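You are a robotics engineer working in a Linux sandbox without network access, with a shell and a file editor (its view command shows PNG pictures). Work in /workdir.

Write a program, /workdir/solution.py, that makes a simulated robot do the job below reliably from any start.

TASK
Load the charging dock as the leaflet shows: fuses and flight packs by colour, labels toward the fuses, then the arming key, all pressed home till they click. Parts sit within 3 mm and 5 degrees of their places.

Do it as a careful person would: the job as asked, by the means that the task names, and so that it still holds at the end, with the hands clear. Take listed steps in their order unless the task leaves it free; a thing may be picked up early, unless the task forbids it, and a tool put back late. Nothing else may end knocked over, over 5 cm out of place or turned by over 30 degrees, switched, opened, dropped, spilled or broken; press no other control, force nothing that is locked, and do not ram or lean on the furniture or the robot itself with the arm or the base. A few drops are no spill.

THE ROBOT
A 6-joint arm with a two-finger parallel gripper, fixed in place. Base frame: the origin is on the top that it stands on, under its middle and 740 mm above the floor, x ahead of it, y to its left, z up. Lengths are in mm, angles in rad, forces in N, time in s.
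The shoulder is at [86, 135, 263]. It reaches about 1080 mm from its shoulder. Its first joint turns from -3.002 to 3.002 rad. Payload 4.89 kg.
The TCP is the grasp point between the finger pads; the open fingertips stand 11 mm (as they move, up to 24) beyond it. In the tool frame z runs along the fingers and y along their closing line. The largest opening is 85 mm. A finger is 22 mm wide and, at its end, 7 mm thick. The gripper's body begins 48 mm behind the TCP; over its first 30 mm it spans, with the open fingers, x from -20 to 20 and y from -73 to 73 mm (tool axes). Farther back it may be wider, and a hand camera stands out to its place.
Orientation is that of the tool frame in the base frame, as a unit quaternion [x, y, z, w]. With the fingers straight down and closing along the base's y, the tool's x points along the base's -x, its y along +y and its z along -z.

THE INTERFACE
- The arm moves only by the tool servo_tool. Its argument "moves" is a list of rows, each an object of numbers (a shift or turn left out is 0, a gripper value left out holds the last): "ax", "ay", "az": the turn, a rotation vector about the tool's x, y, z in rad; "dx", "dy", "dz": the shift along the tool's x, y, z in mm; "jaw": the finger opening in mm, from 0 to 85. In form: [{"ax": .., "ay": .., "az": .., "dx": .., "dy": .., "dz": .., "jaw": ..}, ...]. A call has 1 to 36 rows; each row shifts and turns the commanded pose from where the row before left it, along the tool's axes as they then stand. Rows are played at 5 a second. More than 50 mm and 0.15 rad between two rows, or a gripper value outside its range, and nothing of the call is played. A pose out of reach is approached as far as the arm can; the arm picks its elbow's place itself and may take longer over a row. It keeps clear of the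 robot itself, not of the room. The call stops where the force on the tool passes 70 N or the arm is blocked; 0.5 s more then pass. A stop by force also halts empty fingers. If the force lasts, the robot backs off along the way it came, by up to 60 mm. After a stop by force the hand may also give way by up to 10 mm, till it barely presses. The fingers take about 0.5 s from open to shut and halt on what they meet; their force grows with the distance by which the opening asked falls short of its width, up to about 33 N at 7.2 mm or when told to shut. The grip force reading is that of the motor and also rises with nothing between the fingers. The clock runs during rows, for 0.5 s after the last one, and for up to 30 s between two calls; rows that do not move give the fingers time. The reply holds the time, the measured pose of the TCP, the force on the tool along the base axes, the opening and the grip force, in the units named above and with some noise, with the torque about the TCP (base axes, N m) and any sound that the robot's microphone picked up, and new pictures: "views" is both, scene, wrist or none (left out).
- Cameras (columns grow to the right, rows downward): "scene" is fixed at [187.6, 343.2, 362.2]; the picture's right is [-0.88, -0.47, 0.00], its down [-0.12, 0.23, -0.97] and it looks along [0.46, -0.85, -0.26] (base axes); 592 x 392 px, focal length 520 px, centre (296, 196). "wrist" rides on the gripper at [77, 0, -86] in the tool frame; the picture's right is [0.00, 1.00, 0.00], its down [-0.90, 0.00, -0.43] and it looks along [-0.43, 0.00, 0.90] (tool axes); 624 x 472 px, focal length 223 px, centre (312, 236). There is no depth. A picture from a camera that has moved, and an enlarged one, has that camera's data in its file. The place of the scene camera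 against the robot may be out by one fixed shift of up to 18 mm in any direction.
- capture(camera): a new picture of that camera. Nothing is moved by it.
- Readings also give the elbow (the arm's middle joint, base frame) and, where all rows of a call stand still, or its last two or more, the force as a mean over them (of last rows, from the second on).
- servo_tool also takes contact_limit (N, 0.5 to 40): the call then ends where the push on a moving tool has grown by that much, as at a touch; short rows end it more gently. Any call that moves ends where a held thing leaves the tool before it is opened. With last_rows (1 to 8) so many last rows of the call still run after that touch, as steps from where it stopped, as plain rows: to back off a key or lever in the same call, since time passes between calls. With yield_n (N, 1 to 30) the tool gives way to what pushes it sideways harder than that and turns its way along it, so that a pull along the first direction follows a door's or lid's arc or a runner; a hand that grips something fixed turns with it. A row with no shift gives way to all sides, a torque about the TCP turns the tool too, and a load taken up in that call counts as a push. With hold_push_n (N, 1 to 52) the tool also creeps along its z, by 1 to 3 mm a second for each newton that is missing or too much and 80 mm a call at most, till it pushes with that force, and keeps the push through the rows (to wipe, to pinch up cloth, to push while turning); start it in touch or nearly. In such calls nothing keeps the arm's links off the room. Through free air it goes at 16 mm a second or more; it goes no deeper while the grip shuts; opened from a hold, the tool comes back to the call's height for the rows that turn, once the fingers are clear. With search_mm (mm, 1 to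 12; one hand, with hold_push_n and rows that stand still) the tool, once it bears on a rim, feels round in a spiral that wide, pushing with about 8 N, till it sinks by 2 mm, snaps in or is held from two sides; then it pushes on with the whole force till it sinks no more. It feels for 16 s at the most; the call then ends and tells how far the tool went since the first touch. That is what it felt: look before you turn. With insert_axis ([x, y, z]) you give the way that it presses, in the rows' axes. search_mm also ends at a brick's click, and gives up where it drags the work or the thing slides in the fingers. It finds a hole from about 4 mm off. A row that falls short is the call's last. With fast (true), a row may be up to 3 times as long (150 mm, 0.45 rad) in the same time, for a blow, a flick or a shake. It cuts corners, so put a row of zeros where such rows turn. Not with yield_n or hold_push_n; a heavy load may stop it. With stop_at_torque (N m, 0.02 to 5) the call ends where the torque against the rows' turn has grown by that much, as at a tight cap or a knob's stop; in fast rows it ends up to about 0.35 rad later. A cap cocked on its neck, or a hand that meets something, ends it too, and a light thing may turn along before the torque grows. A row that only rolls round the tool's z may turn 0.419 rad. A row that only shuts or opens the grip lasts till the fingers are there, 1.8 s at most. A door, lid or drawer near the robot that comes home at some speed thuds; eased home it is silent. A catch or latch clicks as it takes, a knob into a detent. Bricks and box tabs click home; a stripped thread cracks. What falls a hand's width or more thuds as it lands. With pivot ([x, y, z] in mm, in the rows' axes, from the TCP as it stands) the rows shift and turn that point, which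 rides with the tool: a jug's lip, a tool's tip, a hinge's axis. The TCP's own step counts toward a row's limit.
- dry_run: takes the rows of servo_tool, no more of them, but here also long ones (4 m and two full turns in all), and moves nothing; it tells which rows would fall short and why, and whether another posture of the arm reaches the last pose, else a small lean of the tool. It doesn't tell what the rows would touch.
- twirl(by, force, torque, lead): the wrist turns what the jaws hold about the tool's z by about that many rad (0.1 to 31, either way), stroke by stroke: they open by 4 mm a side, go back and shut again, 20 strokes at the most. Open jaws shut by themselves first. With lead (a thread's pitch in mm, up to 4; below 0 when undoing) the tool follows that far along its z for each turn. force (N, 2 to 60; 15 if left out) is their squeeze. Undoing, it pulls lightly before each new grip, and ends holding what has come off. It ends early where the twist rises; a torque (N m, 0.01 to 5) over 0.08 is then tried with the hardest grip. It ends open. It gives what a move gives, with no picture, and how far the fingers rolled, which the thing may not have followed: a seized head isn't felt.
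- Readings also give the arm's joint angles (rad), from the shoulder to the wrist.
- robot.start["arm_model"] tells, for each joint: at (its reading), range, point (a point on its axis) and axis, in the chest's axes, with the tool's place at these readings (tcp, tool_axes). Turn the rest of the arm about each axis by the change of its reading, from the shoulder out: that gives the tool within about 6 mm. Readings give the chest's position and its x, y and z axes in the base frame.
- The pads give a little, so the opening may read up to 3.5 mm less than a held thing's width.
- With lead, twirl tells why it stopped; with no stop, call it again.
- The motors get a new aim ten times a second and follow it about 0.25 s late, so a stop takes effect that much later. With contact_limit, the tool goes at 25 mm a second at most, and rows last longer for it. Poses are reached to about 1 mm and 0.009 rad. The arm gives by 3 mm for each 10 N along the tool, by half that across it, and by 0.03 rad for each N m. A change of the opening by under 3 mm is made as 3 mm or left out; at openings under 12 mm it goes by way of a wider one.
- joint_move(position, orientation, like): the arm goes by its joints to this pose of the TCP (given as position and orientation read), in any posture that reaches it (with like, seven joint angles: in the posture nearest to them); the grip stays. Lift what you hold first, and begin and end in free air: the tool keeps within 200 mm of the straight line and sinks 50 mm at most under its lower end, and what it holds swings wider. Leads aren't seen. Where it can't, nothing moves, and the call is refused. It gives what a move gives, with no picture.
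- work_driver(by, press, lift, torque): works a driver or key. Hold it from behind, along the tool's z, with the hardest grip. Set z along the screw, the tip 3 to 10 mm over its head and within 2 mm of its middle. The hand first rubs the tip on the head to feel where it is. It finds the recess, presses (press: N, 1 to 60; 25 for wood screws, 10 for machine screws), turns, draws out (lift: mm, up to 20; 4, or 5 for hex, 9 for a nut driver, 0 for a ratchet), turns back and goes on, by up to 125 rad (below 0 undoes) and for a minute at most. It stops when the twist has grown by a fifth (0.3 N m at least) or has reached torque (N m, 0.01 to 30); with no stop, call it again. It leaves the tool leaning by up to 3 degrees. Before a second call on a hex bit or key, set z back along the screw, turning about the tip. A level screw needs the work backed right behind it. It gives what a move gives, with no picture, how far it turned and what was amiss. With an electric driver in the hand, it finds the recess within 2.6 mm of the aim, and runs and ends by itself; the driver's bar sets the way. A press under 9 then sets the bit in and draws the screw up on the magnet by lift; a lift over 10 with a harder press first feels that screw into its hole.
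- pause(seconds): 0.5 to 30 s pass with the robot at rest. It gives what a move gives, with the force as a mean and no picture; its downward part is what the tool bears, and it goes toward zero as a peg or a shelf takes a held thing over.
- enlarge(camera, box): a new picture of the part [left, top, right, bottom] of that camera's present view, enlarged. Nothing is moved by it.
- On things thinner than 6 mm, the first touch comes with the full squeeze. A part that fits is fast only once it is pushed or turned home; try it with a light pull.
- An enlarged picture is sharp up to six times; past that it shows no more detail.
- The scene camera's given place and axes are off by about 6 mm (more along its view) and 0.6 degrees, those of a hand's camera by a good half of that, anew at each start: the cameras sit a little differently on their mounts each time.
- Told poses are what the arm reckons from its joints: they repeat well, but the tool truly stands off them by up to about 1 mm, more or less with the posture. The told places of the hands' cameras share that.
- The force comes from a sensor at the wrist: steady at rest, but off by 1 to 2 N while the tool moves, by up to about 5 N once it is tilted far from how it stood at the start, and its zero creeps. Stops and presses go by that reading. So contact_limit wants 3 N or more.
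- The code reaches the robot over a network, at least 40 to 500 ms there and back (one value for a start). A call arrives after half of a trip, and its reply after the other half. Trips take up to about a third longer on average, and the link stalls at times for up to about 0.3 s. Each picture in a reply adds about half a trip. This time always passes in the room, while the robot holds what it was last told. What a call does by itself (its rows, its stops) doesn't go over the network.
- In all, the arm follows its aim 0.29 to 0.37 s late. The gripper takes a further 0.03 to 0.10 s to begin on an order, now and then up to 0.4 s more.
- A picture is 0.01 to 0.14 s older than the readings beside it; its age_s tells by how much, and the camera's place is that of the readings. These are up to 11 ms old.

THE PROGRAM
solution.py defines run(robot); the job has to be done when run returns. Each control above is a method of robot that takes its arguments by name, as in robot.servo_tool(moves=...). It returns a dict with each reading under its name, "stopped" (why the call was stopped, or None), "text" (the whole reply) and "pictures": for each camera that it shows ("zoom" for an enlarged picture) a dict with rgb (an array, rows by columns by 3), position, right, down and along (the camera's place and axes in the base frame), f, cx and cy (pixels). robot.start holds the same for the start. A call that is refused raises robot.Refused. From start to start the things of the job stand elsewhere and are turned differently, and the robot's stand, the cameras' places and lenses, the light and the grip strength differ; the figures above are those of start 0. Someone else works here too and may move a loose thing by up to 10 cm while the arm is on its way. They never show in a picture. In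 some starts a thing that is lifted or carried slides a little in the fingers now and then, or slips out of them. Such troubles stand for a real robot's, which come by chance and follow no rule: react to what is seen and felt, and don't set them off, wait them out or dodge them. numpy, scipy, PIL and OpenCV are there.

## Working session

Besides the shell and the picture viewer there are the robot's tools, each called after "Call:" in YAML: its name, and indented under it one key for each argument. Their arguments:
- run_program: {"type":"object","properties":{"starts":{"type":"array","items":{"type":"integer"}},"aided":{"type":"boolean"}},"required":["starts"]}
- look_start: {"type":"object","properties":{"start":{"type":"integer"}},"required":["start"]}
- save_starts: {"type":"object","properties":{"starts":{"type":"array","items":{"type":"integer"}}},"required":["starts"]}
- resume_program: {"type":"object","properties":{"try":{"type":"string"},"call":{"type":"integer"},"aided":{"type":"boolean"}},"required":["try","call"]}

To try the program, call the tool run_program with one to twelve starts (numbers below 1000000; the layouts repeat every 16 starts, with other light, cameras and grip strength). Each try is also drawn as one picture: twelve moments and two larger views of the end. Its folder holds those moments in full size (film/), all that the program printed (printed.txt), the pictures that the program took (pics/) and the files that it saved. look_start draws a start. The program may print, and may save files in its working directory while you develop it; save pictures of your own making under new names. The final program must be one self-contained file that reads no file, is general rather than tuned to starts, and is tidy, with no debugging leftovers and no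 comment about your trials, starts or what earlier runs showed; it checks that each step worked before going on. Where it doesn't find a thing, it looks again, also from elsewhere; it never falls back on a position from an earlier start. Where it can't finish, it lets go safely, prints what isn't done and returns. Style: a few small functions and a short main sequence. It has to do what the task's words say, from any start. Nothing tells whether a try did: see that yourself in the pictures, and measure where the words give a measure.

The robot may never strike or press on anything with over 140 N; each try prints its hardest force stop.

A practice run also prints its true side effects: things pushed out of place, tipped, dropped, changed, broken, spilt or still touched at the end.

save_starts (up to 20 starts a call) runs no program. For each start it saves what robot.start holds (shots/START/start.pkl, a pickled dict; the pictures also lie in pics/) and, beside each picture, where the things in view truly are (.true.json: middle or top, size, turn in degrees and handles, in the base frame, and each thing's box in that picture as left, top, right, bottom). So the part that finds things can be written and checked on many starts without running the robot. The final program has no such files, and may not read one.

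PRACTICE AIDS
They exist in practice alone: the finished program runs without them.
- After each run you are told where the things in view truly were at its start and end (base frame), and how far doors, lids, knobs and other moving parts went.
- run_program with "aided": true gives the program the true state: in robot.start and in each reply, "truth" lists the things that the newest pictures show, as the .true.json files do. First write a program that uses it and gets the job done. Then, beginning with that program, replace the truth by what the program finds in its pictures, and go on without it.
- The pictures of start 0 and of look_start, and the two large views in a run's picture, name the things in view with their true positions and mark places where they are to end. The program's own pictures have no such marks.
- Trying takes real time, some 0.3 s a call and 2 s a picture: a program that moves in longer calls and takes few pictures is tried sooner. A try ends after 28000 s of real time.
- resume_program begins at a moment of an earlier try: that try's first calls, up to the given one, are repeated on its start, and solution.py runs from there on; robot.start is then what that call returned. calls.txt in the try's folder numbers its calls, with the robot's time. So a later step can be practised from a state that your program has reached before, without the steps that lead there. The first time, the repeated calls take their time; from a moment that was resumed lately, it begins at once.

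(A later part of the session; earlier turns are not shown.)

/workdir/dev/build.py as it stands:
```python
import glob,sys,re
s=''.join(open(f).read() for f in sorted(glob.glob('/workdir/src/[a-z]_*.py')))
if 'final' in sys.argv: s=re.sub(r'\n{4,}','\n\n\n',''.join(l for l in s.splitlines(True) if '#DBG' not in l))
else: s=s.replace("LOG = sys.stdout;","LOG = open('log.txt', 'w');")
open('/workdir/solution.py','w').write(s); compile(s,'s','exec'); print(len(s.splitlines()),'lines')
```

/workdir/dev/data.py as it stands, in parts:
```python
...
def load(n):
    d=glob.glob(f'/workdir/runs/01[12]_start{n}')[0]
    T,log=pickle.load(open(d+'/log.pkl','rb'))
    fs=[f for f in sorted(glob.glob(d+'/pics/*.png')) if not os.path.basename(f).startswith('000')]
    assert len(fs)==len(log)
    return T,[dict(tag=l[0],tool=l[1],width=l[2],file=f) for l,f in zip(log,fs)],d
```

Call:
run_program:
  starts: [172,173,174,175,204,205,206,207,211,215,217,222]

```text
start 172: the program ran to its end; ended at 1039 s after 640 calls; force stops 0; side effects: none; picture: runs/031_start172/film.png
truly, at the start (base frame, mm): charging dock middle [298.0, -591.0, 22.0], turned 132.0 degrees; blue fuse middle [367.0, -384.0, 11.0], turned 21.0 degrees; blue flight pack middle [419.0, -730.0, 29.0], turned 56.0 degrees; red fuse middle [403.0, -375.0, 19.0], turned 135.0 degrees; red flight pack middle [392.0, -527.0, 29.0], turned 56.0 degrees; yellow fuse middle [313.0, -211.0, 3.0], turned -49.0 degrees; yellow flight pack middle [523.0, -657.0, 29.0], turned -139.0 degrees; red fuse middle [294.0, -393.0, 7.0], turned -42.0 degrees; red flight pack middle [495.0, -524.0, 29.0], turned -123.0 degrees; blue fuse middle [422.0, -338.0, 3.0], turned -152.0 degrees; blue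 flight pack middle [498.0, -412.0, 29.0], turned 90.0 degrees; yellow fuse middle [361.0, -417.0, 19.0], turned 135.0 degrees; yellow flight pack middle [440.0, -501.0, 29.0], turned 24.0 degrees; arming key middle [171.0, -458.0, 21.0], turned -145.0 degrees; dock leaflet middle [56.0, -658.0, 133.0], turned 146.0 degrees
truly, at the end (base frame, mm): charging dock middle [298.0, -591.0, 22.0], turned 132.0 degrees; blue fuse middle [392.0, -647.0, 47.0], turned -47.0 degrees; blue flight pack middle [253.0, -579.0, 52.0], turned 132.0 degrees; red fuse middle [368.0, -620.0, 46.0], turned 132.0 degrees; red flight pack middle [325.0, -659.0, 52.0], turned 132.0 degrees; yellow fuse middle [271.0, -513.0, 46.0], turned -48.0 degrees; yellow flight pack middle [228.0, -552.0, 52.0], turned 132.0 degrees; red fuse middle [319.0, -567.0, 46.0], turned -48.0 degrees; red flight pack middle [277.0, -606.0, 51.0], turned 132.0 degrees; blue fuse middle [296.0, -540.0, 47.0], turned -48.0 degrees; blue flight pack middle [349.0, -686.0, 51.0], turned 133.0 degrees; yellow fuse middle [344.0, -593.0, 47.0], turned 132.0 degrees; yellow flight pack middle [301.0, -633.0, 52.0], turned 132.0 degrees; arming key middle [204.0, -525.0, 43.0], turned -47.0 degrees; dock leaflet middle [56.0, -658.0, 133.0], turned 146.0 degrees; folded teal t-shirt middle [140.0, -261.0, 31.0], turned 136.0 degrees
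The dock is loaded.

start 173: the program ran to its end; ended at 1336 s after 724 calls; force stops 0; side effects: none; picture: runs/031_start173/film.png
truly, at the start (base frame, mm): charging dock middle [694.0, -122.0, 22.0], turned -174.0 degrees; blue fuse middle [550.0, -7.0, 3.0], turned 157.0 degrees; blue flight pack middle [765.0, 89.0, 29.0], turned 22.0 degrees; red fuse middle [709.0, 158.0, 3.0], turned 57.0 degrees; red flight pack middle [687.0, 1.0, 29.0], turned -32.0 degrees; yellow fuse middle [540.0, 120.0, 19.0], turned 180.0 degrees; yellow flight pack middle [928.0, 91.0, 29.0], turned 11.0 degrees; red fuse middle [559.0, 90.0, 11.0], turned 166.0 degrees; red flight pack middle [786.0, 147.0, 29.0], turned 176.0 degrees; blue fuse middle [586.0, 175.0, 3.0], turned -148.0 degrees; blue flight pack middle [847.0, 91.0, 29.0], turned 43.0 degrees; yellow fuse middle [739.0, 11.0, 3.0], turned -48.0 degrees; yellow flight pack middle [854.0, 30.0, 29.0], turned -42.0 degrees; arming key middle [525.0, -66.0, 21.0], turned -124.0 degrees; folded teal t-shirt middle [383.0, 15.0, 31.0], turned -179.0 degrees; folded teal t-shirt middle [376.0, 11.0, 10.0], turned 179.0 degrees
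truly, at the end (base frame, mm): charging dock middle [694.0, -122.0, 22.0], turned -174.0 degrees; blue fuse middle [794.0, -80.0, 47.0], turned 6.0 degrees; blue flight pack middle [658.0, -152.0, 51.0], turned -173.0 degrees; red fuse middle [758.0, -83.0, 47.0], turned 6.0 degrees; red flight pack middle [693.0, -148.0, 51.0], turned -174.0 degrees; yellow fuse middle [723.0, -87.0, 46.0], turned -174.0 degrees; yellow flight pack middle [729.0, -145.0, 51.0], turned -174.0 degrees; red fuse middle [687.0, -91.0, 47.0], turned 5.0 degrees; red flight pack middle [765.0, -141.0, 52.0], turned -174.0 degrees; blue fuse middle [651.0, -95.0, 46.0], turned 5.0 degrees; blue flight pack middle [801.0, -137.0, 51.0], turned -174.0 degrees; yellow fuse middle [615.0, -98.0, 47.0], turned 6.0 degrees; yellow flight pack middle [622.0, -156.0, 51.0], turned -174.0 degrees; arming key middle [585.0, -160.0, 43.0], turned -174.0 degrees; folded teal t-shirt middle [383.0, 15.0, 31.0], turned -179.0 degrees; folded teal t-shirt middle [376.0, 11.0, 10.0], turned 179.0 degrees
Trying again for the red fuse of channel 4: the fingers did not close on the red fuse as they should.
Trying again for the yellow fuse of channel 6: the part slid in the fingers.
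The dock is loaded.

start 174: the program ran to its end; ended at 1225 s after 720 calls; force stops 0; side effects: none; picture: runs/031_start174/film.png
truly, at the start (base frame, mm): charging dock middle [986.0, -175.0, -38.0], turned -88.0 degrees; blue fuse middle [813.0, -283.0, -49.0], turned 0.0 degrees; blue flight pack middle [886.0, -185.0, -31.0], turned 140.0 degrees; red fuse middle [748.0, -205.0, -57.0], turned -120.0 degrees; red flight pack middle [827.0, -164.0, -31.0], turned -49.0 degrees; yellow fuse middle [713.0, -438.0, -57.0], turned -63.0 degrees; yellow flight pack middle [886.0, 27.0, -31.0], turned 143.0 degrees; red fuse middle [796.0, -344.0, -49.0], turned -80.0 degrees; red flight pack middle [799.0, -33.0, -31.0], turned -48.0 degrees; blue fuse middle [780.0, -305.0, -41.0], turned -90.0 degrees; blue flight pack middle [844.0, -83.0, -31.0], turned -24.0 degrees; yellow fuse middle [881.0, -292.0, -57.0], turned -7.0 degrees; yellow flight pack middle [968.0, -3.0, -31.0], turned -19.0 degrees; arming key middle [925.0, -375.0, -39.0], turned 84.0 degrees; duster middle [239.0, 20.0, 4.0], its own corners [[164.0, -74.0, 1.0], [333.0, -63.0, 1.0], [320.0, 116.0, 1.0], [157.0, 103.0, 1.0]], 95% lying open
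truly, at the end (base frame, mm): charging dock middle [986.0, -175.0, -38.0], turned -88.0 degrees; blue fuse middle [956.0, -215.0, -14.0], turned 92.0 degrees; blue flight pack middle [1013.0, -212.0, -9.0], turned -88.0 degrees; red fuse middle [952.0, -106.0, -14.0], turned 92.0 degrees; red flight pack middle [1012.0, -177.0, -9.0], turned -88.0 degrees; yellow fuse middle [953.0, -143.0, -14.0], turned 92.0 degrees; yellow flight pack middle [1015.0, -249.0, -9.0], turned -88.0 degrees; red fuse middle [954.0, -178.0, -14.0], turned 92.0 degrees; red flight pack middle [1009.0, -104.0, -9.0], turned -88.0 degrees; blue fuse middle [950.0, -70.0, -14.0], turned -88.0 degrees; blue flight pack middle [1008.0, -69.0, -9.0], turned -88.0 degrees; yellow fuse middle [957.0, -250.0, -14.0], turned 93.0 degrees; yellow flight pack middle [1011.0, -141.0, -9.0], turned -88.0 degrees; arming key middle [1016.0, -286.0, -17.0], turned 93.0 degrees; folded teal t-shirt middle [885.0, -517.0, -29.0], turned -89.0 degrees; dock leaflet middle [1241.0, -192.0, 73.0], turned -88.0 degrees
Trying again for the red fuse of channel 2: the fingers did not close on the red fuse as they should.
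The dock is loaded.

start 175: the program ran to its end; ended at 1295 s after 738 calls; force stops 0; side effects: none; picture: runs/031_start175/film.png
truly, at the start (base frame, mm): charging dock middle [805.0, -201.0, 22.0], turned -176.0 degrees; blue flight pack middle [1052.0, -107.0, 29.0], turned -132.0 degrees; red fuse middle [829.0, 57.0, 3.0], turned -38.0 degrees; red flight pack middle [899.0, -105.0, 29.0], turned 101.0 degrees; yellow fuse middle [649.0, -1.0, 11.0], turned 71.0 degrees; yellow flight pack middle [895.0, -33.0, 29.0], turned -156.0 degrees; red fuse middle [705.0, 1.0, 11.0], turned 150.0 degrees; red flight pack middle [994.0, -36.0, 29.0], turned -108.0 degrees; blue fuse middle [649.0, 70.0, 3.0], turned -16.0 degrees; blue flight pack middle [997.0, 25.0, 29.0], turned 129.0 degrees; yellow fuse middle [773.0, -15.0, 11.0], turned 45.0 degrees; yellow flight pack middle [835.0, -42.0, 29.0], turned 83.0 degrees; arming key middle [708.0, -102.0, 21.0], turned -31.0 degrees; folded teal t-shirt middle [483.0, -85.0, 31.0], turned -179.0 degrees; folded teal t-shirt middle [476.0, -89.0, 10.0], turned 179.0 degrees
truly, at the end (base frame, mm): charging dock middle [805.0, -201.0, 22.0], turned -176.0 degrees; blue fuse middle [764.0, -172.0, 47.0], turned 4.0 degrees; blue flight pack middle [768.0, -230.0, 51.0], turned -176.0 degrees; red fuse middle [871.0, -164.0, 46.0], turned 4.0 degrees; red flight pack middle [876.0, -222.0, 51.0], turned -176.0 degrees; yellow fuse middle [835.0, -167.0, 46.0], turned 4.0 degrees; yellow flight pack middle [840.0, -225.0, 51.0], turned -176.0 degrees; red fuse middle [799.0, -169.0, 47.0], turned 4.0 degrees; red flight pack middle [804.0, -227.0, 51.0], turned -176.0 degrees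; blue fuse middle [908.0, -162.0, 46.0], turned 4.0 degrees; blue flight pack middle [912.0, -220.0, 51.0], turned -176.0 degrees; yellow fuse middle [728.0, -174.0, 47.0], turned 4.0 degrees; yellow flight pack middle [732.0, -232.0, 51.0], turned -176.0 degrees; arming key middle [695.0, -235.0, 43.0], turned 4.0 degrees; dock leaflet middle [845.0, -424.0, 133.0], turned -180.0 degrees; folded teal t-shirt middle [483.0, -85.0, 31.0], turned -179.0 degrees
The dock is loaded.

start 204: the program ran to its end; ended at 1348 s after 721 calls; force stops 0; side effects: none; picture: runs/031_start204/film.png
truly, at the start (base frame, mm): charging dock middle [298.0, -591.0, 22.0], turned 132.0 degrees; blue fuse middle [367.0, -384.0, 11.0], turned 21.0 degrees; blue flight pack middle [419.0, -730.0, 29.0], turned 56.0 degrees; red fuse middle [403.0, -375.0, 19.0], turned 135.0 degrees; red flight pack middle [392.0, -527.0, 29.0], turned 56.0 degrees; yellow fuse middle [313.0, -211.0, 3.0], turned -49.0 degrees; yellow flight pack middle [523.0, -657.0, 29.0], turned -139.0 degrees; red fuse middle [294.0, -393.0, 7.0], turned -42.0 degrees; red flight pack middle [495.0, -524.0, 29.0], turned -123.0 degrees; blue fuse middle [422.0, -338.0, 3.0], turned -152.0 degrees; blue flight pack middle [498.0, -412.0, 29.0], turned 90.0 degrees; yellow fuse middle [361.0, -417.0, 19.0], turned 135.0 degrees; yellow flight pack middle [440.0, -501.0, 29.0], turned 24.0 degrees; arming key middle [171.0, -458.0, 21.0], turned -145.0 degrees; dock leaflet middle [56.0, -658.0, 133.0], turned 146.0 degrees; folded teal t-shirt middle [140.0, -261.0, 31.0], turned 136.0 degrees
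truly, at the end (base frame, mm): charging dock middle [298.0, -591.0, 22.0], turned 132.0 degrees; blue fuse middle [392.0, -647.0, 47.0], turned -48.0 degrees; blue flight pack middle [253.0, -579.0, 51.0], turned 132.0 degrees; red fuse middle [368.0, -620.0, 46.0], turned 132.0 degrees; red flight pack middle [325.0, -659.0, 51.0], turned 132.0 degrees; yellow fuse middle [272.0, -513.0, 47.0], turned -49.0 degrees; yellow flight pack middle [229.0, -552.0, 51.0], turned 132.0 degrees; red fuse middle [320.0, -567.0, 46.0], turned -48.0 degrees; red flight pack middle [277.0, -606.0, 51.0], turned 132.0 degrees; blue fuse middle [295.0, -540.0, 46.0], turned -48.0 degrees; blue flight pack middle [349.0, -686.0, 51.0], turned 131.0 degrees; yellow fuse middle [344.0, -593.0, 46.0], turned 132.0 degrees; yellow flight pack middle [301.0, -632.0, 51.0], turned 132.0 degrees; arming key middle [204.0, -525.0, 43.0], turned -48.0 degrees; dock leaflet middle [56.0, -658.0, 133.0], turned 146.0 degrees; folded teal t-shirt middle [140.0, -261.0, 31.0], turned 136.0 degrees
The dock is loaded.

start 205: the program ran to its end; ended at 1018 s after 628 calls; force stops 0; side effects: none; picture: runs/031_start205/film.png
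truly, at the start (base frame, mm): charging dock middle [694.0, -122.0, 22.0], turned -174.0 degrees; blue fuse middle [550.0, -7.0, 3.0], turned 157.0 degrees; blue flight pack middle [765.0, 89.0, 29.0], turned 22.0 degrees; red fuse middle [709.0, 158.0, 3.0], turned 57.0 degrees; red flight pack middle [687.0, 1.0, 29.0], turned -32.0 degrees; yellow fuse middle [540.0, 120.0, 19.0], turned 180.0 degrees; yellow flight pack middle [928.0, 91.0, 29.0], turned 11.0 degrees; red fuse middle [559.0, 90.0, 11.0], turned 166.0 degrees; red flight pack middle [786.0, 147.0, 29.0], turned 176.0 degrees; blue fuse middle [586.0, 175.0, 3.0], turned -148.0 degrees; blue flight pack middle [847.0, 91.0, 29.0], turned 43.0 degrees; yellow fuse middle [739.0, 11.0, 3.0], turned -48.0 degrees; yellow flight pack middle [854.0, 30.0, 29.0], turned -42.0 degrees; arming key middle [525.0, -66.0, 21.0], turned -124.0 degrees; dock leaflet middle [697.0, -347.0, 133.0], turned 174.0 degrees; folded teal t-shirt middle [383.0, 15.0, 31.0], turned -179.0 degrees
truly, at the end (base frame, mm): charging dock middle [694.0, -122.0, 22.0], turned -174.0 degrees; blue fuse middle [795.0, -80.0, 47.0], turned 6.0 degrees; blue flight pack middle [658.0, -153.0, 51.0], turned -173.0 degrees; red fuse middle [759.0, -83.0, 46.0], turned 6.0 degrees; red flight pack middle [694.0, -149.0, 51.0], turned -174.0 degrees; yellow fuse middle [723.0, -87.0, 46.0], turned -174.0 degrees; yellow flight pack middle [729.0, -145.0, 51.0], turned -174.0 degrees; red fuse middle [687.0, -91.0, 46.0], turned 6.0 degrees; red flight pack middle [765.0, -141.0, 51.0], turned -174.0 degrees; blue fuse middle [651.0, -95.0, 46.0], turned 5.0 degrees; blue flight pack middle [801.0, -137.0, 51.0], turned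 -174.0 degrees; yellow fuse middle [616.0, -98.0, 47.0], turned 7.0 degrees; yellow flight pack middle [622.0, -156.0, 51.0], turned -174.0 degrees; arming key middle [585.0, -160.0, 43.0], turned -174.0 degrees; folded teal t-shirt middle [383.0, 15.0, 31.0], turned -179.0 degrees; dock leaflet middle [697.0, -347.0, 133.0], turned 174.0 degrees
The dock is loaded.

start 206: the program ran to its end; ended at 1416 s after 806 calls; force stops 0; side effects: none; picture: runs/031_start206/film.png
truly, at the start (base frame, mm): charging dock middle [986.0, -175.0, -38.0], turned -88.0 degrees; blue fuse middle [813.0, -283.0, -49.0], turned 0.0 degrees; blue flight pack middle [886.0, -185.0, -31.0], turned 140.0 degrees; red fuse middle [748.0, -205.0, -57.0], turned -120.0 degrees; red flight pack middle [827.0, -164.0, -31.0], turned -49.0 degrees; yellow fuse middle [713.0, -438.0, -57.0], turned -63.0 degrees; yellow flight pack middle [886.0, 27.0, -31.0], turned 143.0 degrees; red fuse middle [796.0, -344.0, -49.0], turned -80.0 degrees; red flight pack middle [799.0, -33.0, -31.0], turned -48.0 degrees; blue fuse middle [780.0, -305.0, -41.0], turned -90.0 degrees; blue flight pack middle [844.0, -83.0, -31.0], turned -24.0 degrees; yellow fuse middle [881.0, -292.0, -57.0], turned -7.0 degrees; yellow flight pack middle [968.0, -3.0, -31.0], turned -19.0 degrees; arming key middle [925.0, -375.0, -39.0], turned 84.0 degrees; duster middle [239.0, 20.0, 4.0], its own corners [[164.0, -74.0, 1.0], [333.0, -63.0, 1.0], [320.0, 116.0, 1.0], [157.0, 103.0, 1.0]], 95% lying open; spare clockwise propeller middle [266.0, 204.0, 7.0], turned -8.0 degrees
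truly, at the end (base frame, mm): charging dock middle [986.0, -175.0, -38.0], turned -88.0 degrees; blue fuse middle [956.0, -215.0, -14.0], turned 92.0 degrees; blue flight pack middle [1013.0, -212.0, -9.0], turned -88.0 degrees; red fuse middle [952.0, -107.0, -13.0], turned 92.0 degrees; red flight pack middle [1012.0, -177.0, -9.0], turned -88.0 degrees; yellow fuse middle [953.0, -144.0, -13.0], turned 92.0 degrees; yellow flight pack middle [1015.0, -249.0, -9.0], turned -88.0 degrees; red fuse middle [954.0, -179.0, -14.0], turned 92.0 degrees; red flight pack middle [1010.0, -105.0, -9.0], turned -88.0 degrees; blue fuse middle [950.0, -71.0, -14.0], turned -88.0 degrees; blue flight pack middle [1008.0, -69.0, -9.0], turned -87.0 degrees; yellow fuse middle [957.0, -251.0, -13.0], turned 93.0 degrees; yellow flight pack middle [1011.0, -140.0, -9.0], turned -87.0 degrees; arming key middle [1016.0, -286.0, -17.0], turned 93.0 degrees; folded teal t-shirt middle [885.0, -517.0, -29.0], turned -89.0 degrees; dock leaflet middle [1241.0, -192.0, 73.0], turned -88.0 degrees
Trying again for the yellow fuse of channel 6: the part slipped from the fingers.
Trying again for the red pack of channel 2: the part slipped from the fingers.
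The dock is loaded.

start 207: the program ran to its end; ended at 1242 s after 750 calls; force stops 0; side effects: none; picture: runs/031_start207/film.png
truly, at the start (base frame, mm): charging dock middle [805.0, -201.0, 22.0], turned -176.0 degrees; blue fuse middle [714.0, -51.0, 11.0], turned -118.0 degrees; blue flight pack middle [1052.0, -107.0, 29.0], turned -132.0 degrees; red fuse middle [829.0, 57.0, 3.0], turned -38.0 degrees; red flight pack middle [899.0, -105.0, 29.0], turned 101.0 degrees; yellow fuse middle [649.0, -1.0, 11.0], turned 71.0 degrees; yellow flight pack middle [895.0, -33.0, 29.0], turned -156.0 degrees; red fuse middle [705.0, 1.0, 11.0], turned 150.0 degrees; red flight pack middle [994.0, -36.0, 29.0], turned -108.0 degrees; blue fuse middle [649.0, 70.0, 3.0], turned -16.0 degrees; blue flight pack middle [997.0, 25.0, 29.0], turned 129.0 degrees; yellow fuse middle [773.0, -15.0, 11.0], turned 45.0 degrees; yellow flight pack middle [835.0, -42.0, 29.0], turned 83.0 degrees; arming key middle [708.0, -102.0, 21.0], turned -31.0 degrees; folded teal t-shirt middle [483.0, -85.0, 31.0], turned -179.0 degrees; folded teal t-shirt middle [476.0, -89.0, 10.0], turned 179.0 degrees
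truly, at the end (base frame, mm): charging dock middle [805.0, -201.0, 22.0], turned -176.0 degrees; blue fuse middle [764.0, -172.0, 46.0], turned 4.0 degrees; blue flight pack middle [768.0, -230.0, 51.0], turned -176.0 degrees; red fuse middle [871.0, -164.0, 47.0], turned 4.0 degrees; red flight pack middle [876.0, -222.0, 51.0], turned -176.0 degrees; yellow fuse middle [836.0, -167.0, 47.0], turned 3.0 degrees; yellow flight pack middle [840.0, -225.0, 51.0], turned -176.0 degrees; red fuse middle [800.0, -169.0, 47.0], turned 4.0 degrees; red flight pack middle [804.0, -227.0, 51.0], turned -175.0 degrees; blue fuse middle [907.0, -162.0, 47.0], turned 4.0 degrees; blue flight pack middle [912.0, -220.0, 51.0], turned -176.0 degrees; yellow fuse middle [728.0, -174.0, 46.0], turned 4.0 degrees; yellow flight pack middle [732.0, -232.0, 51.0], turned -176.0 degrees; arming key middle [695.0, -235.0, 43.0], turned 4.0 degrees; dock leaflet middle [845.0, -424.0, 133.0], turned -180.0 degrees; folded teal t-shirt middle [483.0, -85.0, 31.0], turned -179.0 degrees
The dock is loaded.

start 211: the program ran to its end; ended at 1663 s after 936 calls; force stops 0; side effects: none; picture: runs/031_start211/film.png
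truly, at the start (base frame, mm): charging dock middle [1017.0, -187.0, -38.0], turned -99.0 degrees; blue fuse middle [855.0, -286.0, -49.0], turned -34.0 degrees; blue flight pack middle [950.0, 27.0, -31.0], turned -119.0 degrees; red fuse middle [743.0, -274.0, -57.0], turned 178.0 degrees; red flight pack middle [837.0, -171.0, -31.0], turned -11.0 degrees; yellow fuse middle [793.0, -348.0, -42.0], turned -172.0 degrees; yellow flight pack middle [728.0, -2.0, -31.0], turned 70.0 degrees; red fuse middle [842.0, -338.0, -49.0], turned -10.0 degrees; red flight pack middle [835.0, -100.0, -31.0], turned -106.0 degrees; blue fuse middle [724.0, -396.0, -57.0], turned -61.0 degrees; blue flight pack middle [733.0, -198.0, -31.0], turned 50.0 degrees; yellow flight pack middle [908.0, -19.0, -31.0], turned 92.0 degrees; arming key middle [967.0, -352.0, -39.0], turned -37.0 degrees
truly, at the end (base frame, mm): charging dock middle [1017.0, -187.0, -38.0], turned -99.0 degrees; blue fuse middle [1002.0, -79.0, -13.0], turned 81.0 degrees; blue flight pack middle [1059.0, -88.0, -9.0], turned -99.0 degrees; red fuse middle [985.0, -185.0, -14.0], turned 82.0 degrees; red flight pack middle [1042.0, -194.0, -9.0], turned -99.0 degrees; yellow flight pack middle [1031.0, -265.0, -9.0], turned -99.0 degrees; red fuse middle [996.0, -114.0, -13.0], turned 81.0 degrees; red flight pack middle [1053.0, -123.0, -9.0], turned -98.0 degrees; blue fuse middle [979.0, -221.0, -14.0], turned 82.0 degrees; blue flight pack middle [1036.0, -229.0, -9.0], turned -99.0 degrees; yellow fuse middle [973.0, -256.0, -14.0], turned 80.0 degrees; yellow flight pack middle [1048.0, -158.0, -9.0], turned -99.0 degrees; arming key middle [1025.0, -302.0, -17.0], turned -99.0 degrees;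 dock leaflet middle [1258.0, -220.0, 73.0], turned -95.0 degrees; folded teal t-shirt middle [885.0, -517.0, -29.0], turned -89.0 degrees; folded teal t-shirt middle [889.0, -524.0, -50.0], turned -91.0 degrees
Trying again for the blue pack of channel 1: the part slid in the fingers.
Trying again for the blue pack of channel 1: the pack did not go into its opening.
Trying again for the blue pack of channel 1: the pack did not go into its opening.
Trying again for the yellow pack of channel 3: something is in the way.
The dock is loaded.

start 215: the program ran to its end; ended at 1459 s after 817 calls; force stops 0; side effects: none; picture: runs/031_start215/film.png
truly, at the start (base frame, mm): charging dock middle [1009.0, -201.0, -38.0], turned -77.0 degrees; blue fuse middle [880.0, -264.0, -57.0], turned 10.0 degrees; blue flight pack middle [929.0, -18.0, -31.0], turned 51.0 degrees; red fuse middle [799.0, -219.0, -54.0], turned -177.0 degrees; red flight pack middle [818.0, -88.0, -31.0], turned -11.0 degrees; yellow fuse middle [795.0, -331.0, -49.0], turned -114.0 degrees; yellow flight pack middle [761.0, -6.0, -31.0], turned -69.0 degrees; red fuse middle [891.0, -356.0, -57.0], turned 111.0 degrees; red flight pack middle [815.0, -174.0, -31.0], turned 27.0 degrees; blue fuse middle [839.0, -331.0, -49.0], turned -153.0 degrees; blue flight pack middle [755.0, -162.0, -31.0], turned 127.0 degrees; yellow fuse middle [854.0, -219.0, -54.0], turned 175.0 degrees; yellow flight pack middle [878.0, -78.0, -31.0], turned 4.0 degrees; arming key middle [1003.0, -370.0, -39.0], turned 175.0 degrees
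truly, at the end (base frame, mm): charging dock middle [1009.0, -201.0, -38.0], turned -77.0 degrees; blue fuse middle [987.0, -246.0, -14.0], turned 103.0 degrees; blue flight pack middle [1043.0, -233.0, -9.0], turned -77.0 degrees; red fuse middle [979.0, -212.0, -14.0], turned 103.0 degrees; red flight pack middle [1019.0, -128.0, -9.0], turned -77.0 degrees; yellow fuse middle [995.0, -281.0, -14.0], turned 103.0 degrees; yellow flight pack middle [1027.0, -163.0, -9.0], turned -77.0 degrees; red fuse middle [963.0, -141.0, -13.0], turned 103.0 degrees; red flight pack middle [1035.0, -198.0, -9.0], turned -77.0 degrees; blue fuse middle [955.0, -106.0, -13.0], turned -77.0 degrees; blue flight pack middle [1011.0, -93.0, -9.0], turned -77.0 degrees; yellow fuse middle [971.0, -177.0, -14.0], turned 103.0 degrees; yellow flight pack middle [1051.0, -269.0, -9.0], turned -77.0 degrees; arming key middle [1060.0, -305.0, -17.0], turned 103.0 degrees; folded teal t-shirt middle [885.0, -517.0, -29.0], turned -89.0 degrees; folded teal t-shirt middle [889.0, -524.0, -50.0], turned -91.0 degrees
Trying again for the yellow fuse of channel 6: something is under the fingers.
The dock is loaded.

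start 217: the program ran to its end; ended at 1219 s after 690 calls; force stops 0; side effects: none; picture: runs/031_start217/film.png
truly, at the start (base frame, mm): charging dock middle [1000.0, -130.0, -38.0], turned 93.0 degrees; blue fuse middle [814.0, -261.0, -49.0], turned -50.0 degrees; blue flight pack middle [811.0, 5.0, -31.0], turned 84.0 degrees; red fuse middle [734.0, -188.0, -57.0], turned -102.0 degrees; red flight pack middle [837.0, -180.0, -31.0], turned -138.0 degrees; yellow fuse middle [798.0, -381.0, -49.0], turned 8.0 degrees; yellow flight pack middle [774.0, 56.0, -31.0], turned 92.0 degrees; red fuse middle [840.0, -360.0, -41.0], turned -90.0 degrees; red flight pack middle [747.0, -128.0, -31.0], turned 13.0 degrees; blue fuse middle [757.0, -295.0, -49.0], turned 175.0 degrees; blue flight pack middle [830.0, -51.0, -31.0], turned -68.0 degrees; yellow fuse middle [840.0, -250.0, -41.0], turned -90.0 degrees; yellow flight pack middle [860.0, -115.0, -31.0], turned 59.0 degrees; arming key middle [987.0, -298.0, -39.0], turned -28.0 degrees; duster middle [239.0, 20.0, 4.0], its own corners [[164.0, -74.0, 1.0], [333.0, -63.0, 1.0], [320.0, 116.0, 1.0], [157.0, 103.0, 1.0]], 95% lying open
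truly, at the end (base frame, mm): charging dock middle [1000.0, -129.0, -38.0], turned 93.0 degrees; blue fuse middle [1037.0, -233.0, -13.0], turned 93.0 degrees; blue flight pack middle [979.0, -236.0, -9.0], turned 92.0 degrees; red fuse middle [1032.0, -125.0, -14.0], turned 93.0 degrees; red flight pack middle [974.0, -128.0, -9.0], turned 93.0 degrees; yellow fuse middle [1029.0, -53.0, -14.0], turned 92.0 degrees; yellow flight pack middle [976.0, -164.0, -9.0], turned 92.0 degrees; red fuse middle [1035.0, -197.0, -14.0], turned -87.0 degrees; red flight pack middle [977.0, -200.0, -9.0], turned 92.0 degrees; blue fuse middle [1030.0, -89.0, -14.0], turned 93.0 degrees; blue flight pack middle [972.0, -92.0, -9.0], turned 93.0 degrees; yellow fuse middle [1034.0, -161.0, -13.0], turned -87.0 degrees; yellow flight pack middle [971.0, -56.0, -9.0], turned 93.0 degrees; arming key middle [969.0, -19.0, -17.0], turned -87.0 degrees; dock leaflet middle [1233.0, -184.0, 73.0], turned -97.0 degrees; folded teal t-shirt middle [885.0, -517.0, -29.0], turned -89.0 degrees
The dock is loaded.

start 222: the program ran to its end; ended at 1299 s after 702 calls; force stops 0; side effects: none; picture: runs/031_start222/film.png
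truly, at the start (base frame, mm): charging dock middle [986.0, -175.0, -38.0], turned -88.0 degrees; blue fuse middle [813.0, -283.0, -49.0], turned 0.0 degrees; blue flight pack middle [886.0, -185.0, -31.0], turned 140.0 degrees; red fuse middle [748.0, -205.0, -57.0], turned -120.0 degrees; red flight pack middle [827.0, -164.0, -31.0], turned -49.0 degrees; yellow fuse middle [713.0, -438.0, -57.0], turned -63.0 degrees; yellow flight pack middle [886.0, 27.0, -31.0], turned 143.0 degrees; red fuse middle [796.0, -344.0, -49.0], turned -80.0 degrees; red flight pack middle [799.0, -33.0, -31.0], turned -48.0 degrees; blue fuse middle [780.0, -305.0, -41.0], turned -90.0 degrees; blue flight pack middle [844.0, -83.0, -31.0], turned -24.0 degrees; yellow fuse middle [881.0, -292.0, -57.0], turned -7.0 degrees; yellow flight pack middle [968.0, -3.0, -31.0], turned -19.0 degrees; arming key middle [925.0, -375.0, -39.0], turned 84.0 degrees; spare clockwise propeller middle [274.0, 248.0, 7.0], turned -2.0 degrees; spare anticlockwise propeller middle [270.0, 226.0, 7.0], turned -5.0 degrees
truly, at the end (base frame, mm): charging dock middle [986.0, -175.0, -38.0], turned -88.0 degrees; blue fuse middle [956.0, -214.0, -14.0], turned 92.0 degrees; blue flight pack middle [1013.0, -212.0, -9.0], turned -88.0 degrees; red fuse middle [952.0, -107.0, -14.0], turned 92.0 degrees; red flight pack middle [1012.0, -177.0, -9.0], turned -88.0 degrees; yellow fuse middle [953.0, -143.0, -13.0], turned 92.0 degrees; yellow flight pack middle [1011.0, -141.0, -9.0], turned -88.0 degrees; red fuse middle [954.0, -179.0, -14.0], turned 92.0 degrees; red flight pack middle [1010.0, -105.0, -9.0], turned -88.0 degrees; blue fuse middle [950.0, -71.0, -14.0], turned -88.0 degrees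; blue flight pack middle [1008.0, -69.0, -9.0], turned -88.0 degrees; yellow fuse middle [957.0, -251.0, -13.0], turned 92.0 degrees; yellow flight pack middle [1015.0, -249.0, -9.0], turned -88.0 degrees; arming key middle [1016.0, -286.0, -17.0], turned 92.0 degrees; folded teal t-shirt middle [885.0, -517.0, -29.0], turned -89.0 degrees; dock leaflet middle [1241.0, -192.0, 73.0], turned -88.0 degrees
The dock is loaded.
```

View /workdir/runs/031_start211/film.png

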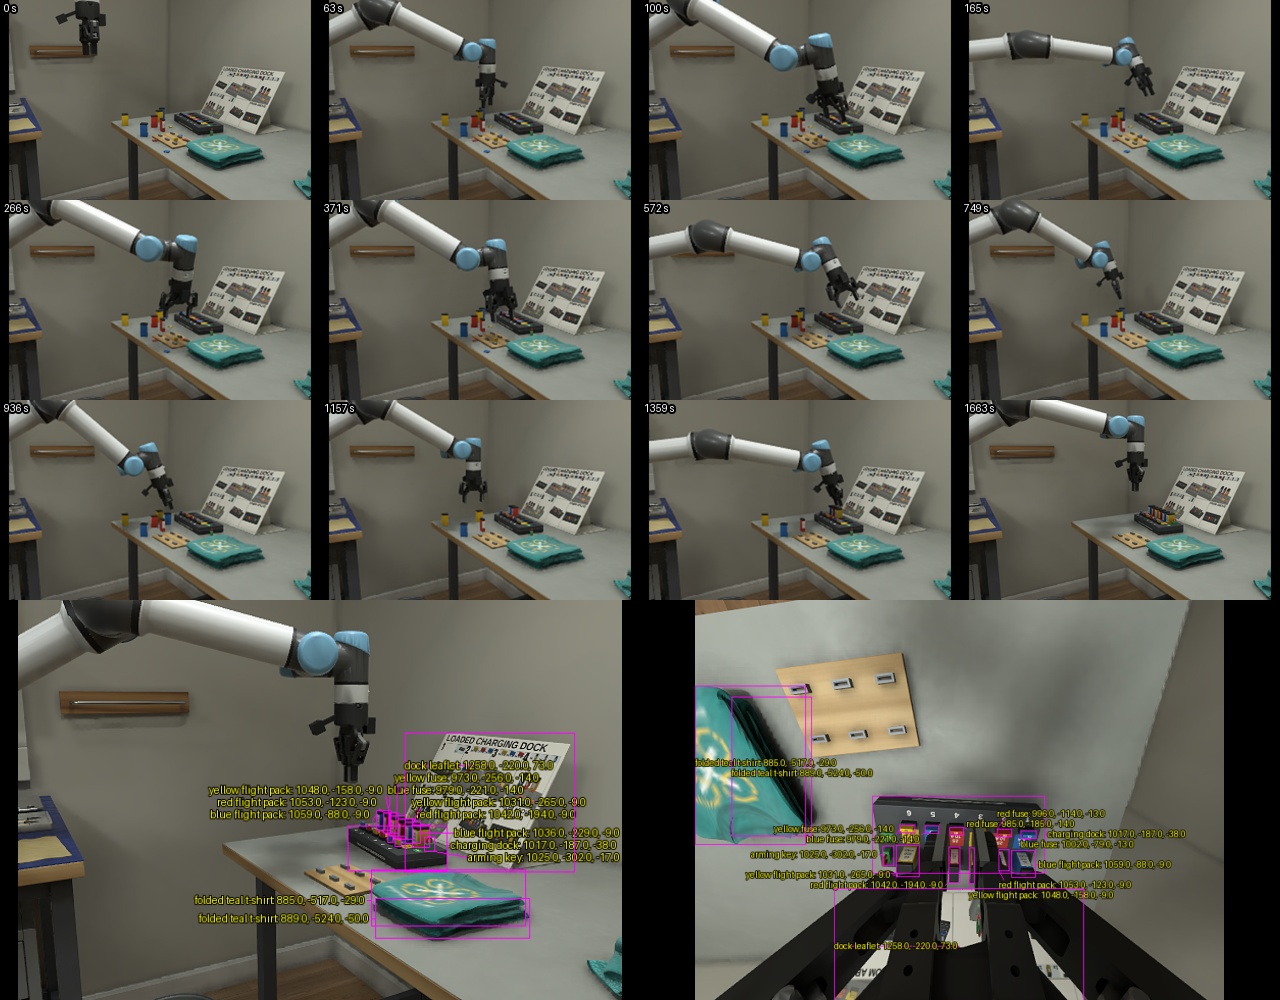

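```bash
cd /workdir; ls runs/031_start211/film | head -20; ls runs/031_start211/pics | grep png | tail -12; cat runs/031_start211/printed.txt; tail -3 runs/031_start211/calls.txt
```

```text
00_0s.png
01_63s.png
02_100s.png
03_165s.png
04_266s.png
05_371s.png
06_572s.png
07_749s.png
08_936s.png
09_1157s.png
10_1359s.png
11_1663s.png
903_zoom.png
913_wrist.png
914_zoom.png
943_zoom.png
945_zoom.png
962_zoom.png
964_zoom.png
966_zoom.png
968_zoom.png
970_zoom.png
979_wrist.png
980_zoom.png
Trying again for the blue pack of channel 1: the part slid in the fingers.
Trying again for the blue pack of channel 1: the pack did not go into its opening.
Trying again for the blue pack of channel 1: the pack did not go into its opening.
Trying again for the yellow pack of channel 3: something is in the way.
The dock is loaded.
934 1659.0 s servo_tool
935 1660.4 s servo_tool
936 1662.8 s servo_tool
```

```bash
cd /workdir && ls runs/031_start211/pics | grep -E "wrist.png" | tail -8; python3 - <<'E'
import json,glob,numpy as np
from PIL import Image,ImageDraw
fs=sorted(glob.glob('/workdir/runs/031_start211/pics/*_wrist.png'),key=lambda f:int(f.split('/')[-1].split('_')[0]))[-4:]
out=Image.new('RGB',(1200,800))
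for i,f in enumerate(fs):
    j=json.load(open(f[:-3]+'json')); 
    if i==0: print(list(j))
    g=lambda *ks:next(j[k] for k in ks if k in j)
    P=np.array([990,-149,-14.])-g('position'); z=P@g('along','looks_along','forward'); fl=g('f','focal','focal_px')
    u=g('cx')+fl*(P@g('right'))/z; v=g('cy')+fl*(P@g('down'))/z
    im=Image.open(f).convert('RGB').crop((int(u-120),int(v-80),int(u+120),int(v+80))).resize((600,400),Image.LANCZOS)
    d=ImageDraw.Draw(im); d.ellipse((255,155,345,245),outline='white'); d.text((5,5),f.split('/')[-1])
    out.paste(im,(600*(i%2),400*(i//2)))
out.save('/workdir/dev/v211.png')
E
```

```text
782_wrist.png
785_wrist.png
787_wrist.png
800_wrist.png
836_wrist.png
872_wrist.png
913_wrist.png
979_wrist.png
['position', 'right', 'down', 'along', 'f', 'cx', 'cy', 'age_s']
```

View /workdir/dev/v211.png

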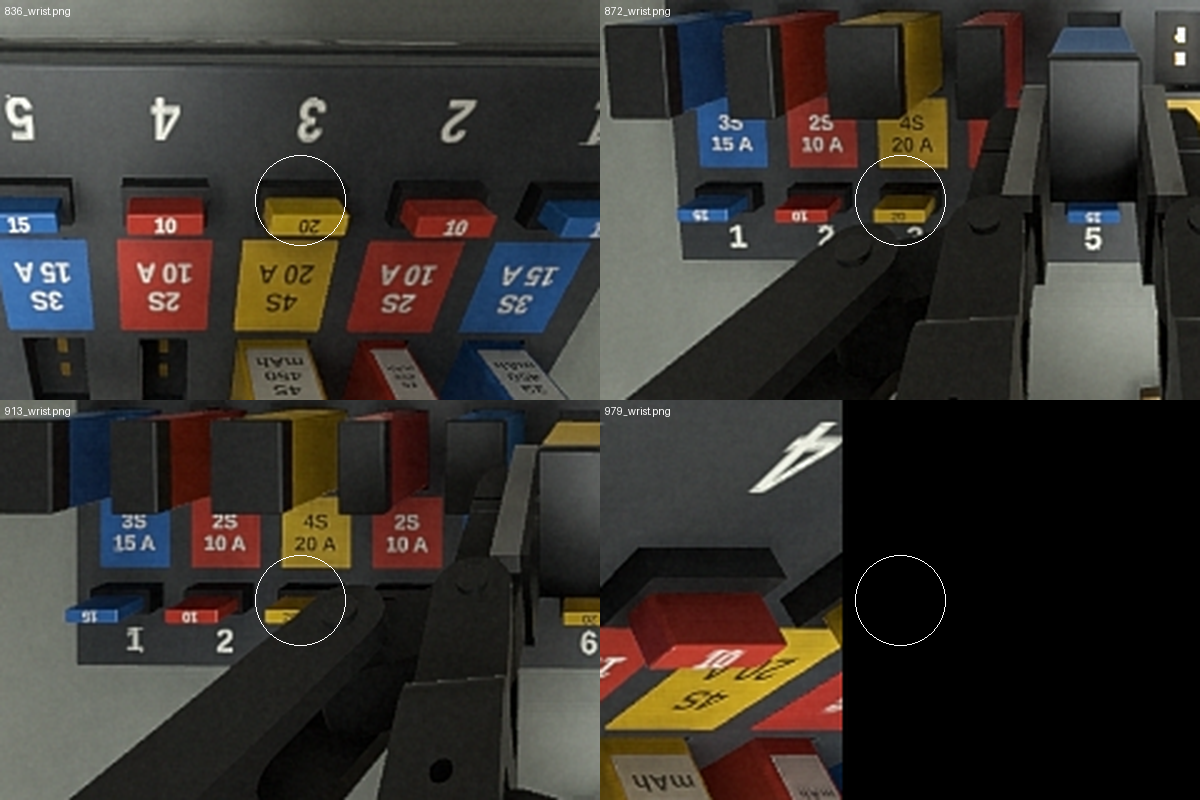

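```bash
cd /workdir && python3 dev/build.py
```

```text
1584 lines
```

Call:
run_program:
  starts: [211,173,174,215]
  aided: true

```text
start 211: the program ran to its end; ended at 1288 s after 717 calls; force stops 0; side effects: none; picture: runs/032_start211/film.png
truly, at the start (base frame, mm): charging dock middle [1017.0, -187.0, -38.0], turned -99.0 degrees; blue fuse middle [855.0, -286.0, -49.0], turned -34.0 degrees; blue flight pack middle [950.0, 27.0, -31.0], turned -119.0 degrees; red fuse middle [743.0, -274.0, -57.0], turned 178.0 degrees; red flight pack middle [837.0, -171.0, -31.0], turned -11.0 degrees; yellow fuse middle [793.0, -348.0, -42.0], turned -172.0 degrees; yellow flight pack middle [728.0, -2.0, -31.0], turned 70.0 degrees; red fuse middle [842.0, -338.0, -49.0], turned -10.0 degrees; red flight pack middle [835.0, -100.0, -31.0], turned -106.0 degrees; blue fuse middle [724.0, -396.0, -57.0], turned -61.0 degrees; blue flight pack middle [733.0, -198.0, -31.0], turned 50.0 degrees; yellow flight pack middle [908.0, -19.0, -31.0], turned 92.0 degrees; arming key middle [967.0, -352.0, -39.0], turned -37.0 degrees
truly, at the end (base frame, mm): charging dock middle [1017.0, -187.0, -38.0], turned -99.0 degrees; blue fuse middle [1002.0, -79.0, -13.0], turned 82.0 degrees; blue flight pack middle [1059.0, -88.0, -9.0], turned -99.0 degrees; red fuse middle [985.0, -186.0, -14.0], turned 82.0 degrees; red flight pack middle [1042.0, -194.0, -9.0], turned -99.0 degrees; yellow flight pack middle [1031.0, -265.0, -9.0], turned -99.0 degrees; red fuse middle [996.0, -115.0, -14.0], turned 81.0 degrees; red flight pack middle [1053.0, -123.0, -9.0], turned -99.0 degrees; blue fuse middle [979.0, -221.0, -14.0], turned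 82.0 degrees; blue flight pack middle [1037.0, -229.0, -9.0], turned -99.0 degrees; yellow fuse middle [973.0, -257.0, -14.0], turned 81.0 degrees; yellow flight pack middle [1048.0, -159.0, -9.0], turned -99.0 degrees; arming key middle [1025.0, -302.0, -17.0], turned -99.0 degrees; dock leaflet middle [1258.0, -220.0, 73.0], turned -95.0 degrees; folded teal t-shirt middle [885.0, -517.0, -29.0], turned -89.0 degrees; folded teal t-shirt middle [889.0, -524.0, -50.0], turned -91.0 degrees
The dock is loaded.

start 173: the program ran to its end; ended at 1178 s after 624 calls; force stops 0; side effects: none; picture: runs/032_start173/film.png
truly, at the start (base frame, mm): charging dock middle [694.0, -122.0, 22.0], turned -174.0 degrees; blue fuse middle [550.0, -7.0, 3.0], turned 157.0 degrees; blue flight pack middle [765.0, 89.0, 29.0], turned 22.0 degrees; red fuse middle [709.0, 158.0, 3.0], turned 57.0 degrees; red flight pack middle [687.0, 1.0, 29.0], turned -32.0 degrees; yellow fuse middle [540.0, 120.0, 19.0], turned 180.0 degrees; yellow flight pack middle [928.0, 91.0, 29.0], turned 11.0 degrees; red fuse middle [559.0, 90.0, 11.0], turned 166.0 degrees; red flight pack middle [786.0, 147.0, 29.0], turned 176.0 degrees; blue fuse middle [586.0, 175.0, 3.0], turned -148.0 degrees; blue flight pack middle [847.0, 91.0, 29.0], turned 43.0 degrees; yellow fuse middle [739.0, 11.0, 3.0], turned -48.0 degrees; yellow flight pack middle [854.0, 30.0, 29.0], turned -42.0 degrees; arming key middle [525.0, -66.0, 21.0], turned -124.0 degrees; folded teal t-shirt middle [383.0, 15.0, 31.0], turned -179.0 degrees; folded teal t-shirt middle [376.0, 11.0, 10.0], turned 179.0 degrees
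truly, at the end (base frame, mm): charging dock middle [694.0, -122.0, 22.0], turned -174.0 degrees; blue fuse middle [794.0, -80.0, 46.0], turned 6.0 degrees; blue flight pack middle [658.0, -152.0, 52.0], turned -174.0 degrees; red fuse middle [687.0, -91.0, 47.0], turned 6.0 degrees; red flight pack middle [693.0, -148.0, 52.0], turned -174.0 degrees; yellow fuse middle [723.0, -87.0, 46.0], turned -174.0 degrees; yellow flight pack middle [729.0, -145.0, 51.0], turned -174.0 degrees; red fuse middle [758.0, -83.0, 46.0], turned 6.0 degrees; red flight pack middle [765.0, -141.0, 51.0], turned -174.0 degrees; blue fuse middle [651.0, -95.0, 47.0], turned 7.0 degrees; blue flight pack middle [801.0, -137.0, 51.0], turned -174.0 degrees; yellow fuse middle [615.0, -98.0, 47.0], turned 6.0 degrees; yellow flight pack middle [622.0, -156.0, 51.0], turned -174.0 degrees; arming key middle [585.0, -160.0, 43.0], turned -174.0 degrees; folded teal t-shirt middle [383.0, 15.0, 31.0], turned -179.0 degrees; dock leaflet middle [697.0, -347.0, 133.0], turned 174.0 degrees
The dock is loaded.

start 174: the program ran to its end; ended at 1357 s after 782 calls; force stops 0; side effects: none; picture: runs/032_start174/film.png
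truly, at the start (base frame, mm): charging dock middle [986.0, -175.0, -38.0], turned -88.0 degrees; blue fuse middle [813.0, -283.0, -49.0], turned 0.0 degrees; blue flight pack middle [886.0, -185.0, -31.0], turned 140.0 degrees; red fuse middle [748.0, -205.0, -57.0], turned -120.0 degrees; red flight pack middle [827.0, -164.0, -31.0], turned -49.0 degrees; yellow fuse middle [713.0, -438.0, -57.0], turned -63.0 degrees; yellow flight pack middle [886.0, 27.0, -31.0], turned 143.0 degrees; red fuse middle [796.0, -344.0, -49.0], turned -80.0 degrees; red flight pack middle [799.0, -33.0, -31.0], turned -48.0 degrees; blue fuse middle [780.0, -305.0, -41.0], turned -90.0 degrees; blue flight pack middle [844.0, -83.0, -31.0], turned -24.0 degrees; yellow fuse middle [881.0, -292.0, -57.0], turned -7.0 degrees; yellow flight pack middle [968.0, -3.0, -31.0], turned -19.0 degrees; arming key middle [925.0, -375.0, -39.0], turned 84.0 degrees; duster middle [239.0, 20.0, 4.0], its own corners [[164.0, -74.0, 1.0], [333.0, -63.0, 1.0], [320.0, 116.0, 1.0], [157.0, 103.0, 1.0]], 95% lying open
truly, at the end (base frame, mm): charging dock middle [986.0, -175.0, -38.0], turned -88.0 degrees; blue fuse middle [956.0, -215.0, -13.0], turned 93.0 degrees; blue flight pack middle [1013.0, -212.0, -9.0], turned -88.0 degrees; red fuse middle [952.0, -107.0, -14.0], turned 92.0 degrees; red flight pack middle [1012.0, -177.0, -9.0], turned -88.0 degrees; yellow fuse middle [953.0, -143.0, -13.0], turned 91.0 degrees; yellow flight pack middle [1015.0, -249.0, -9.0], turned -88.0 degrees; red fuse middle [954.0, -178.0, -14.0], turned 92.0 degrees; red flight pack middle [1010.0, -105.0, -9.0], turned -88.0 degrees; blue fuse middle [950.0, -71.0, -14.0], turned -88.0 degrees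; blue flight pack middle [1008.0, -69.0, -9.0], turned -88.0 degrees; yellow fuse middle [957.0, -250.0, -14.0], turned 92.0 degrees; yellow flight pack middle [1011.0, -140.0, -9.0], turned -88.0 degrees; arming key middle [1016.0, -286.0, -17.0], turned 92.0 degrees; folded teal t-shirt middle [885.0, -517.0, -29.0], turned -89.0 degrees; dock leaflet middle [1241.0, -192.0, 73.0], turned -88.0 degrees
Trying again for the yellow pack of channel 6: the part slipped from the fingers.
The dock is loaded.

start 215: the program ran to its end; ended at 1390 s after 783 calls; force stops 0; side effects: none; picture: runs/032_start215/film.png
truly, at the start (base frame, mm): charging dock middle [1009.0, -201.0, -38.0], turned -77.0 degrees; blue fuse middle [880.0, -264.0, -57.0], turned 10.0 degrees; blue flight pack middle [929.0, -18.0, -31.0], turned 51.0 degrees; red fuse middle [799.0, -219.0, -54.0], turned -177.0 degrees; red flight pack middle [818.0, -88.0, -31.0], turned -11.0 degrees; yellow fuse middle [795.0, -331.0, -49.0], turned -114.0 degrees; yellow flight pack middle [761.0, -6.0, -31.0], turned -69.0 degrees; red fuse middle [891.0, -356.0, -57.0], turned 111.0 degrees; red flight pack middle [815.0, -174.0, -31.0], turned 27.0 degrees; blue fuse middle [839.0, -331.0, -49.0], turned -153.0 degrees; blue flight pack middle [755.0, -162.0, -31.0], turned 127.0 degrees; yellow fuse middle [854.0, -219.0, -54.0], turned 175.0 degrees; yellow flight pack middle [878.0, -78.0, -31.0], turned 4.0 degrees; arming key middle [1003.0, -370.0, -39.0], turned 175.0 degrees
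truly, at the end (base frame, mm): charging dock middle [1009.0, -201.0, -38.0], turned -77.0 degrees; blue fuse middle [955.0, -107.0, -14.0], turned 103.0 degrees; blue flight pack middle [1043.0, -233.0, -9.0], turned -77.0 degrees; red fuse middle [979.0, -211.0, -13.0], turned 103.0 degrees; red flight pack middle [1019.0, -128.0, -9.0], turned -77.0 degrees; yellow fuse middle [995.0, -281.0, -14.0], turned 103.0 degrees; yellow flight pack middle [1027.0, -163.0, -9.0], turned -77.0 degrees; red fuse middle [962.0, -141.0, -13.0], turned 103.0 degrees; red flight pack middle [1035.0, -198.0, -9.0], turned -77.0 degrees; blue fuse middle [987.0, -246.0, -14.0], turned -77.0 degrees; blue flight pack middle [1011.0, -93.0, -9.0], turned -77.0 degrees; yellow fuse middle [971.0, -176.0, -13.0], turned 103.0 degrees; yellow flight pack middle [1051.0, -268.0, -9.0], turned -77.0 degrees; arming key middle [1060.0, -305.0, -17.0], turned 103.0 degrees; folded teal t-shirt middle [885.0, -517.0, -29.0], turned -89.0 degrees; folded teal t-shirt middle [889.0, -524.0, -50.0], turned -91.0 degrees
The dock is loaded.
```

```bash
cd /workdir && cp final_030.py solution.py && for s in 211 173 174 215; do echo == $s; grep -E "TROUBLE|STOP" runs/032_start$s/log.txt | cut -c1-170; done
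```

```text
== 211
== 173
== 174
      STOP stopped in row 5: the held thing left the tool; the commanded pose is now the measured one call 655
TROUBLE the part slipped from the fingers call 655 [918.  -40.1  88.4]
== 215
```

```bash
cd /workdir && python3 - <<'E'
import glob
from PIL import Image,ImageDraw
fs=sorted(glob.glob('/workdir/runs/031_start211/pics/*.png'),key=lambda f:int(f.split('/')[-1].split('_')[0]))
n=lambda f:int(f.split('/')[-1].split('_')[0])
z=[b for a,b in zip(fs,fs[1:]) if 'wrist' in a and 'zoom' in b and n(b)==n(a)+1]
print([n(f) for f in z])
z=z[6:14]
out=Image.new('RGB',(1200,454))
for i,f in enumerate(z):
    im=Image.open(f).convert('RGB').resize((300,227),Image.LANCZOS); ImageDraw.Draw(im).text((5,5),str(n(f)),fill='magenta')
    out.paste(im,(300*(i%4),227*(i//4)))
out.save('/workdir/dev/v211b.png')
E
```

```text
[160, 221, 258, 326, 389, 449, 483, 534, 593, 653, 686, 748, 801, 837, 873, 914, 980]
```

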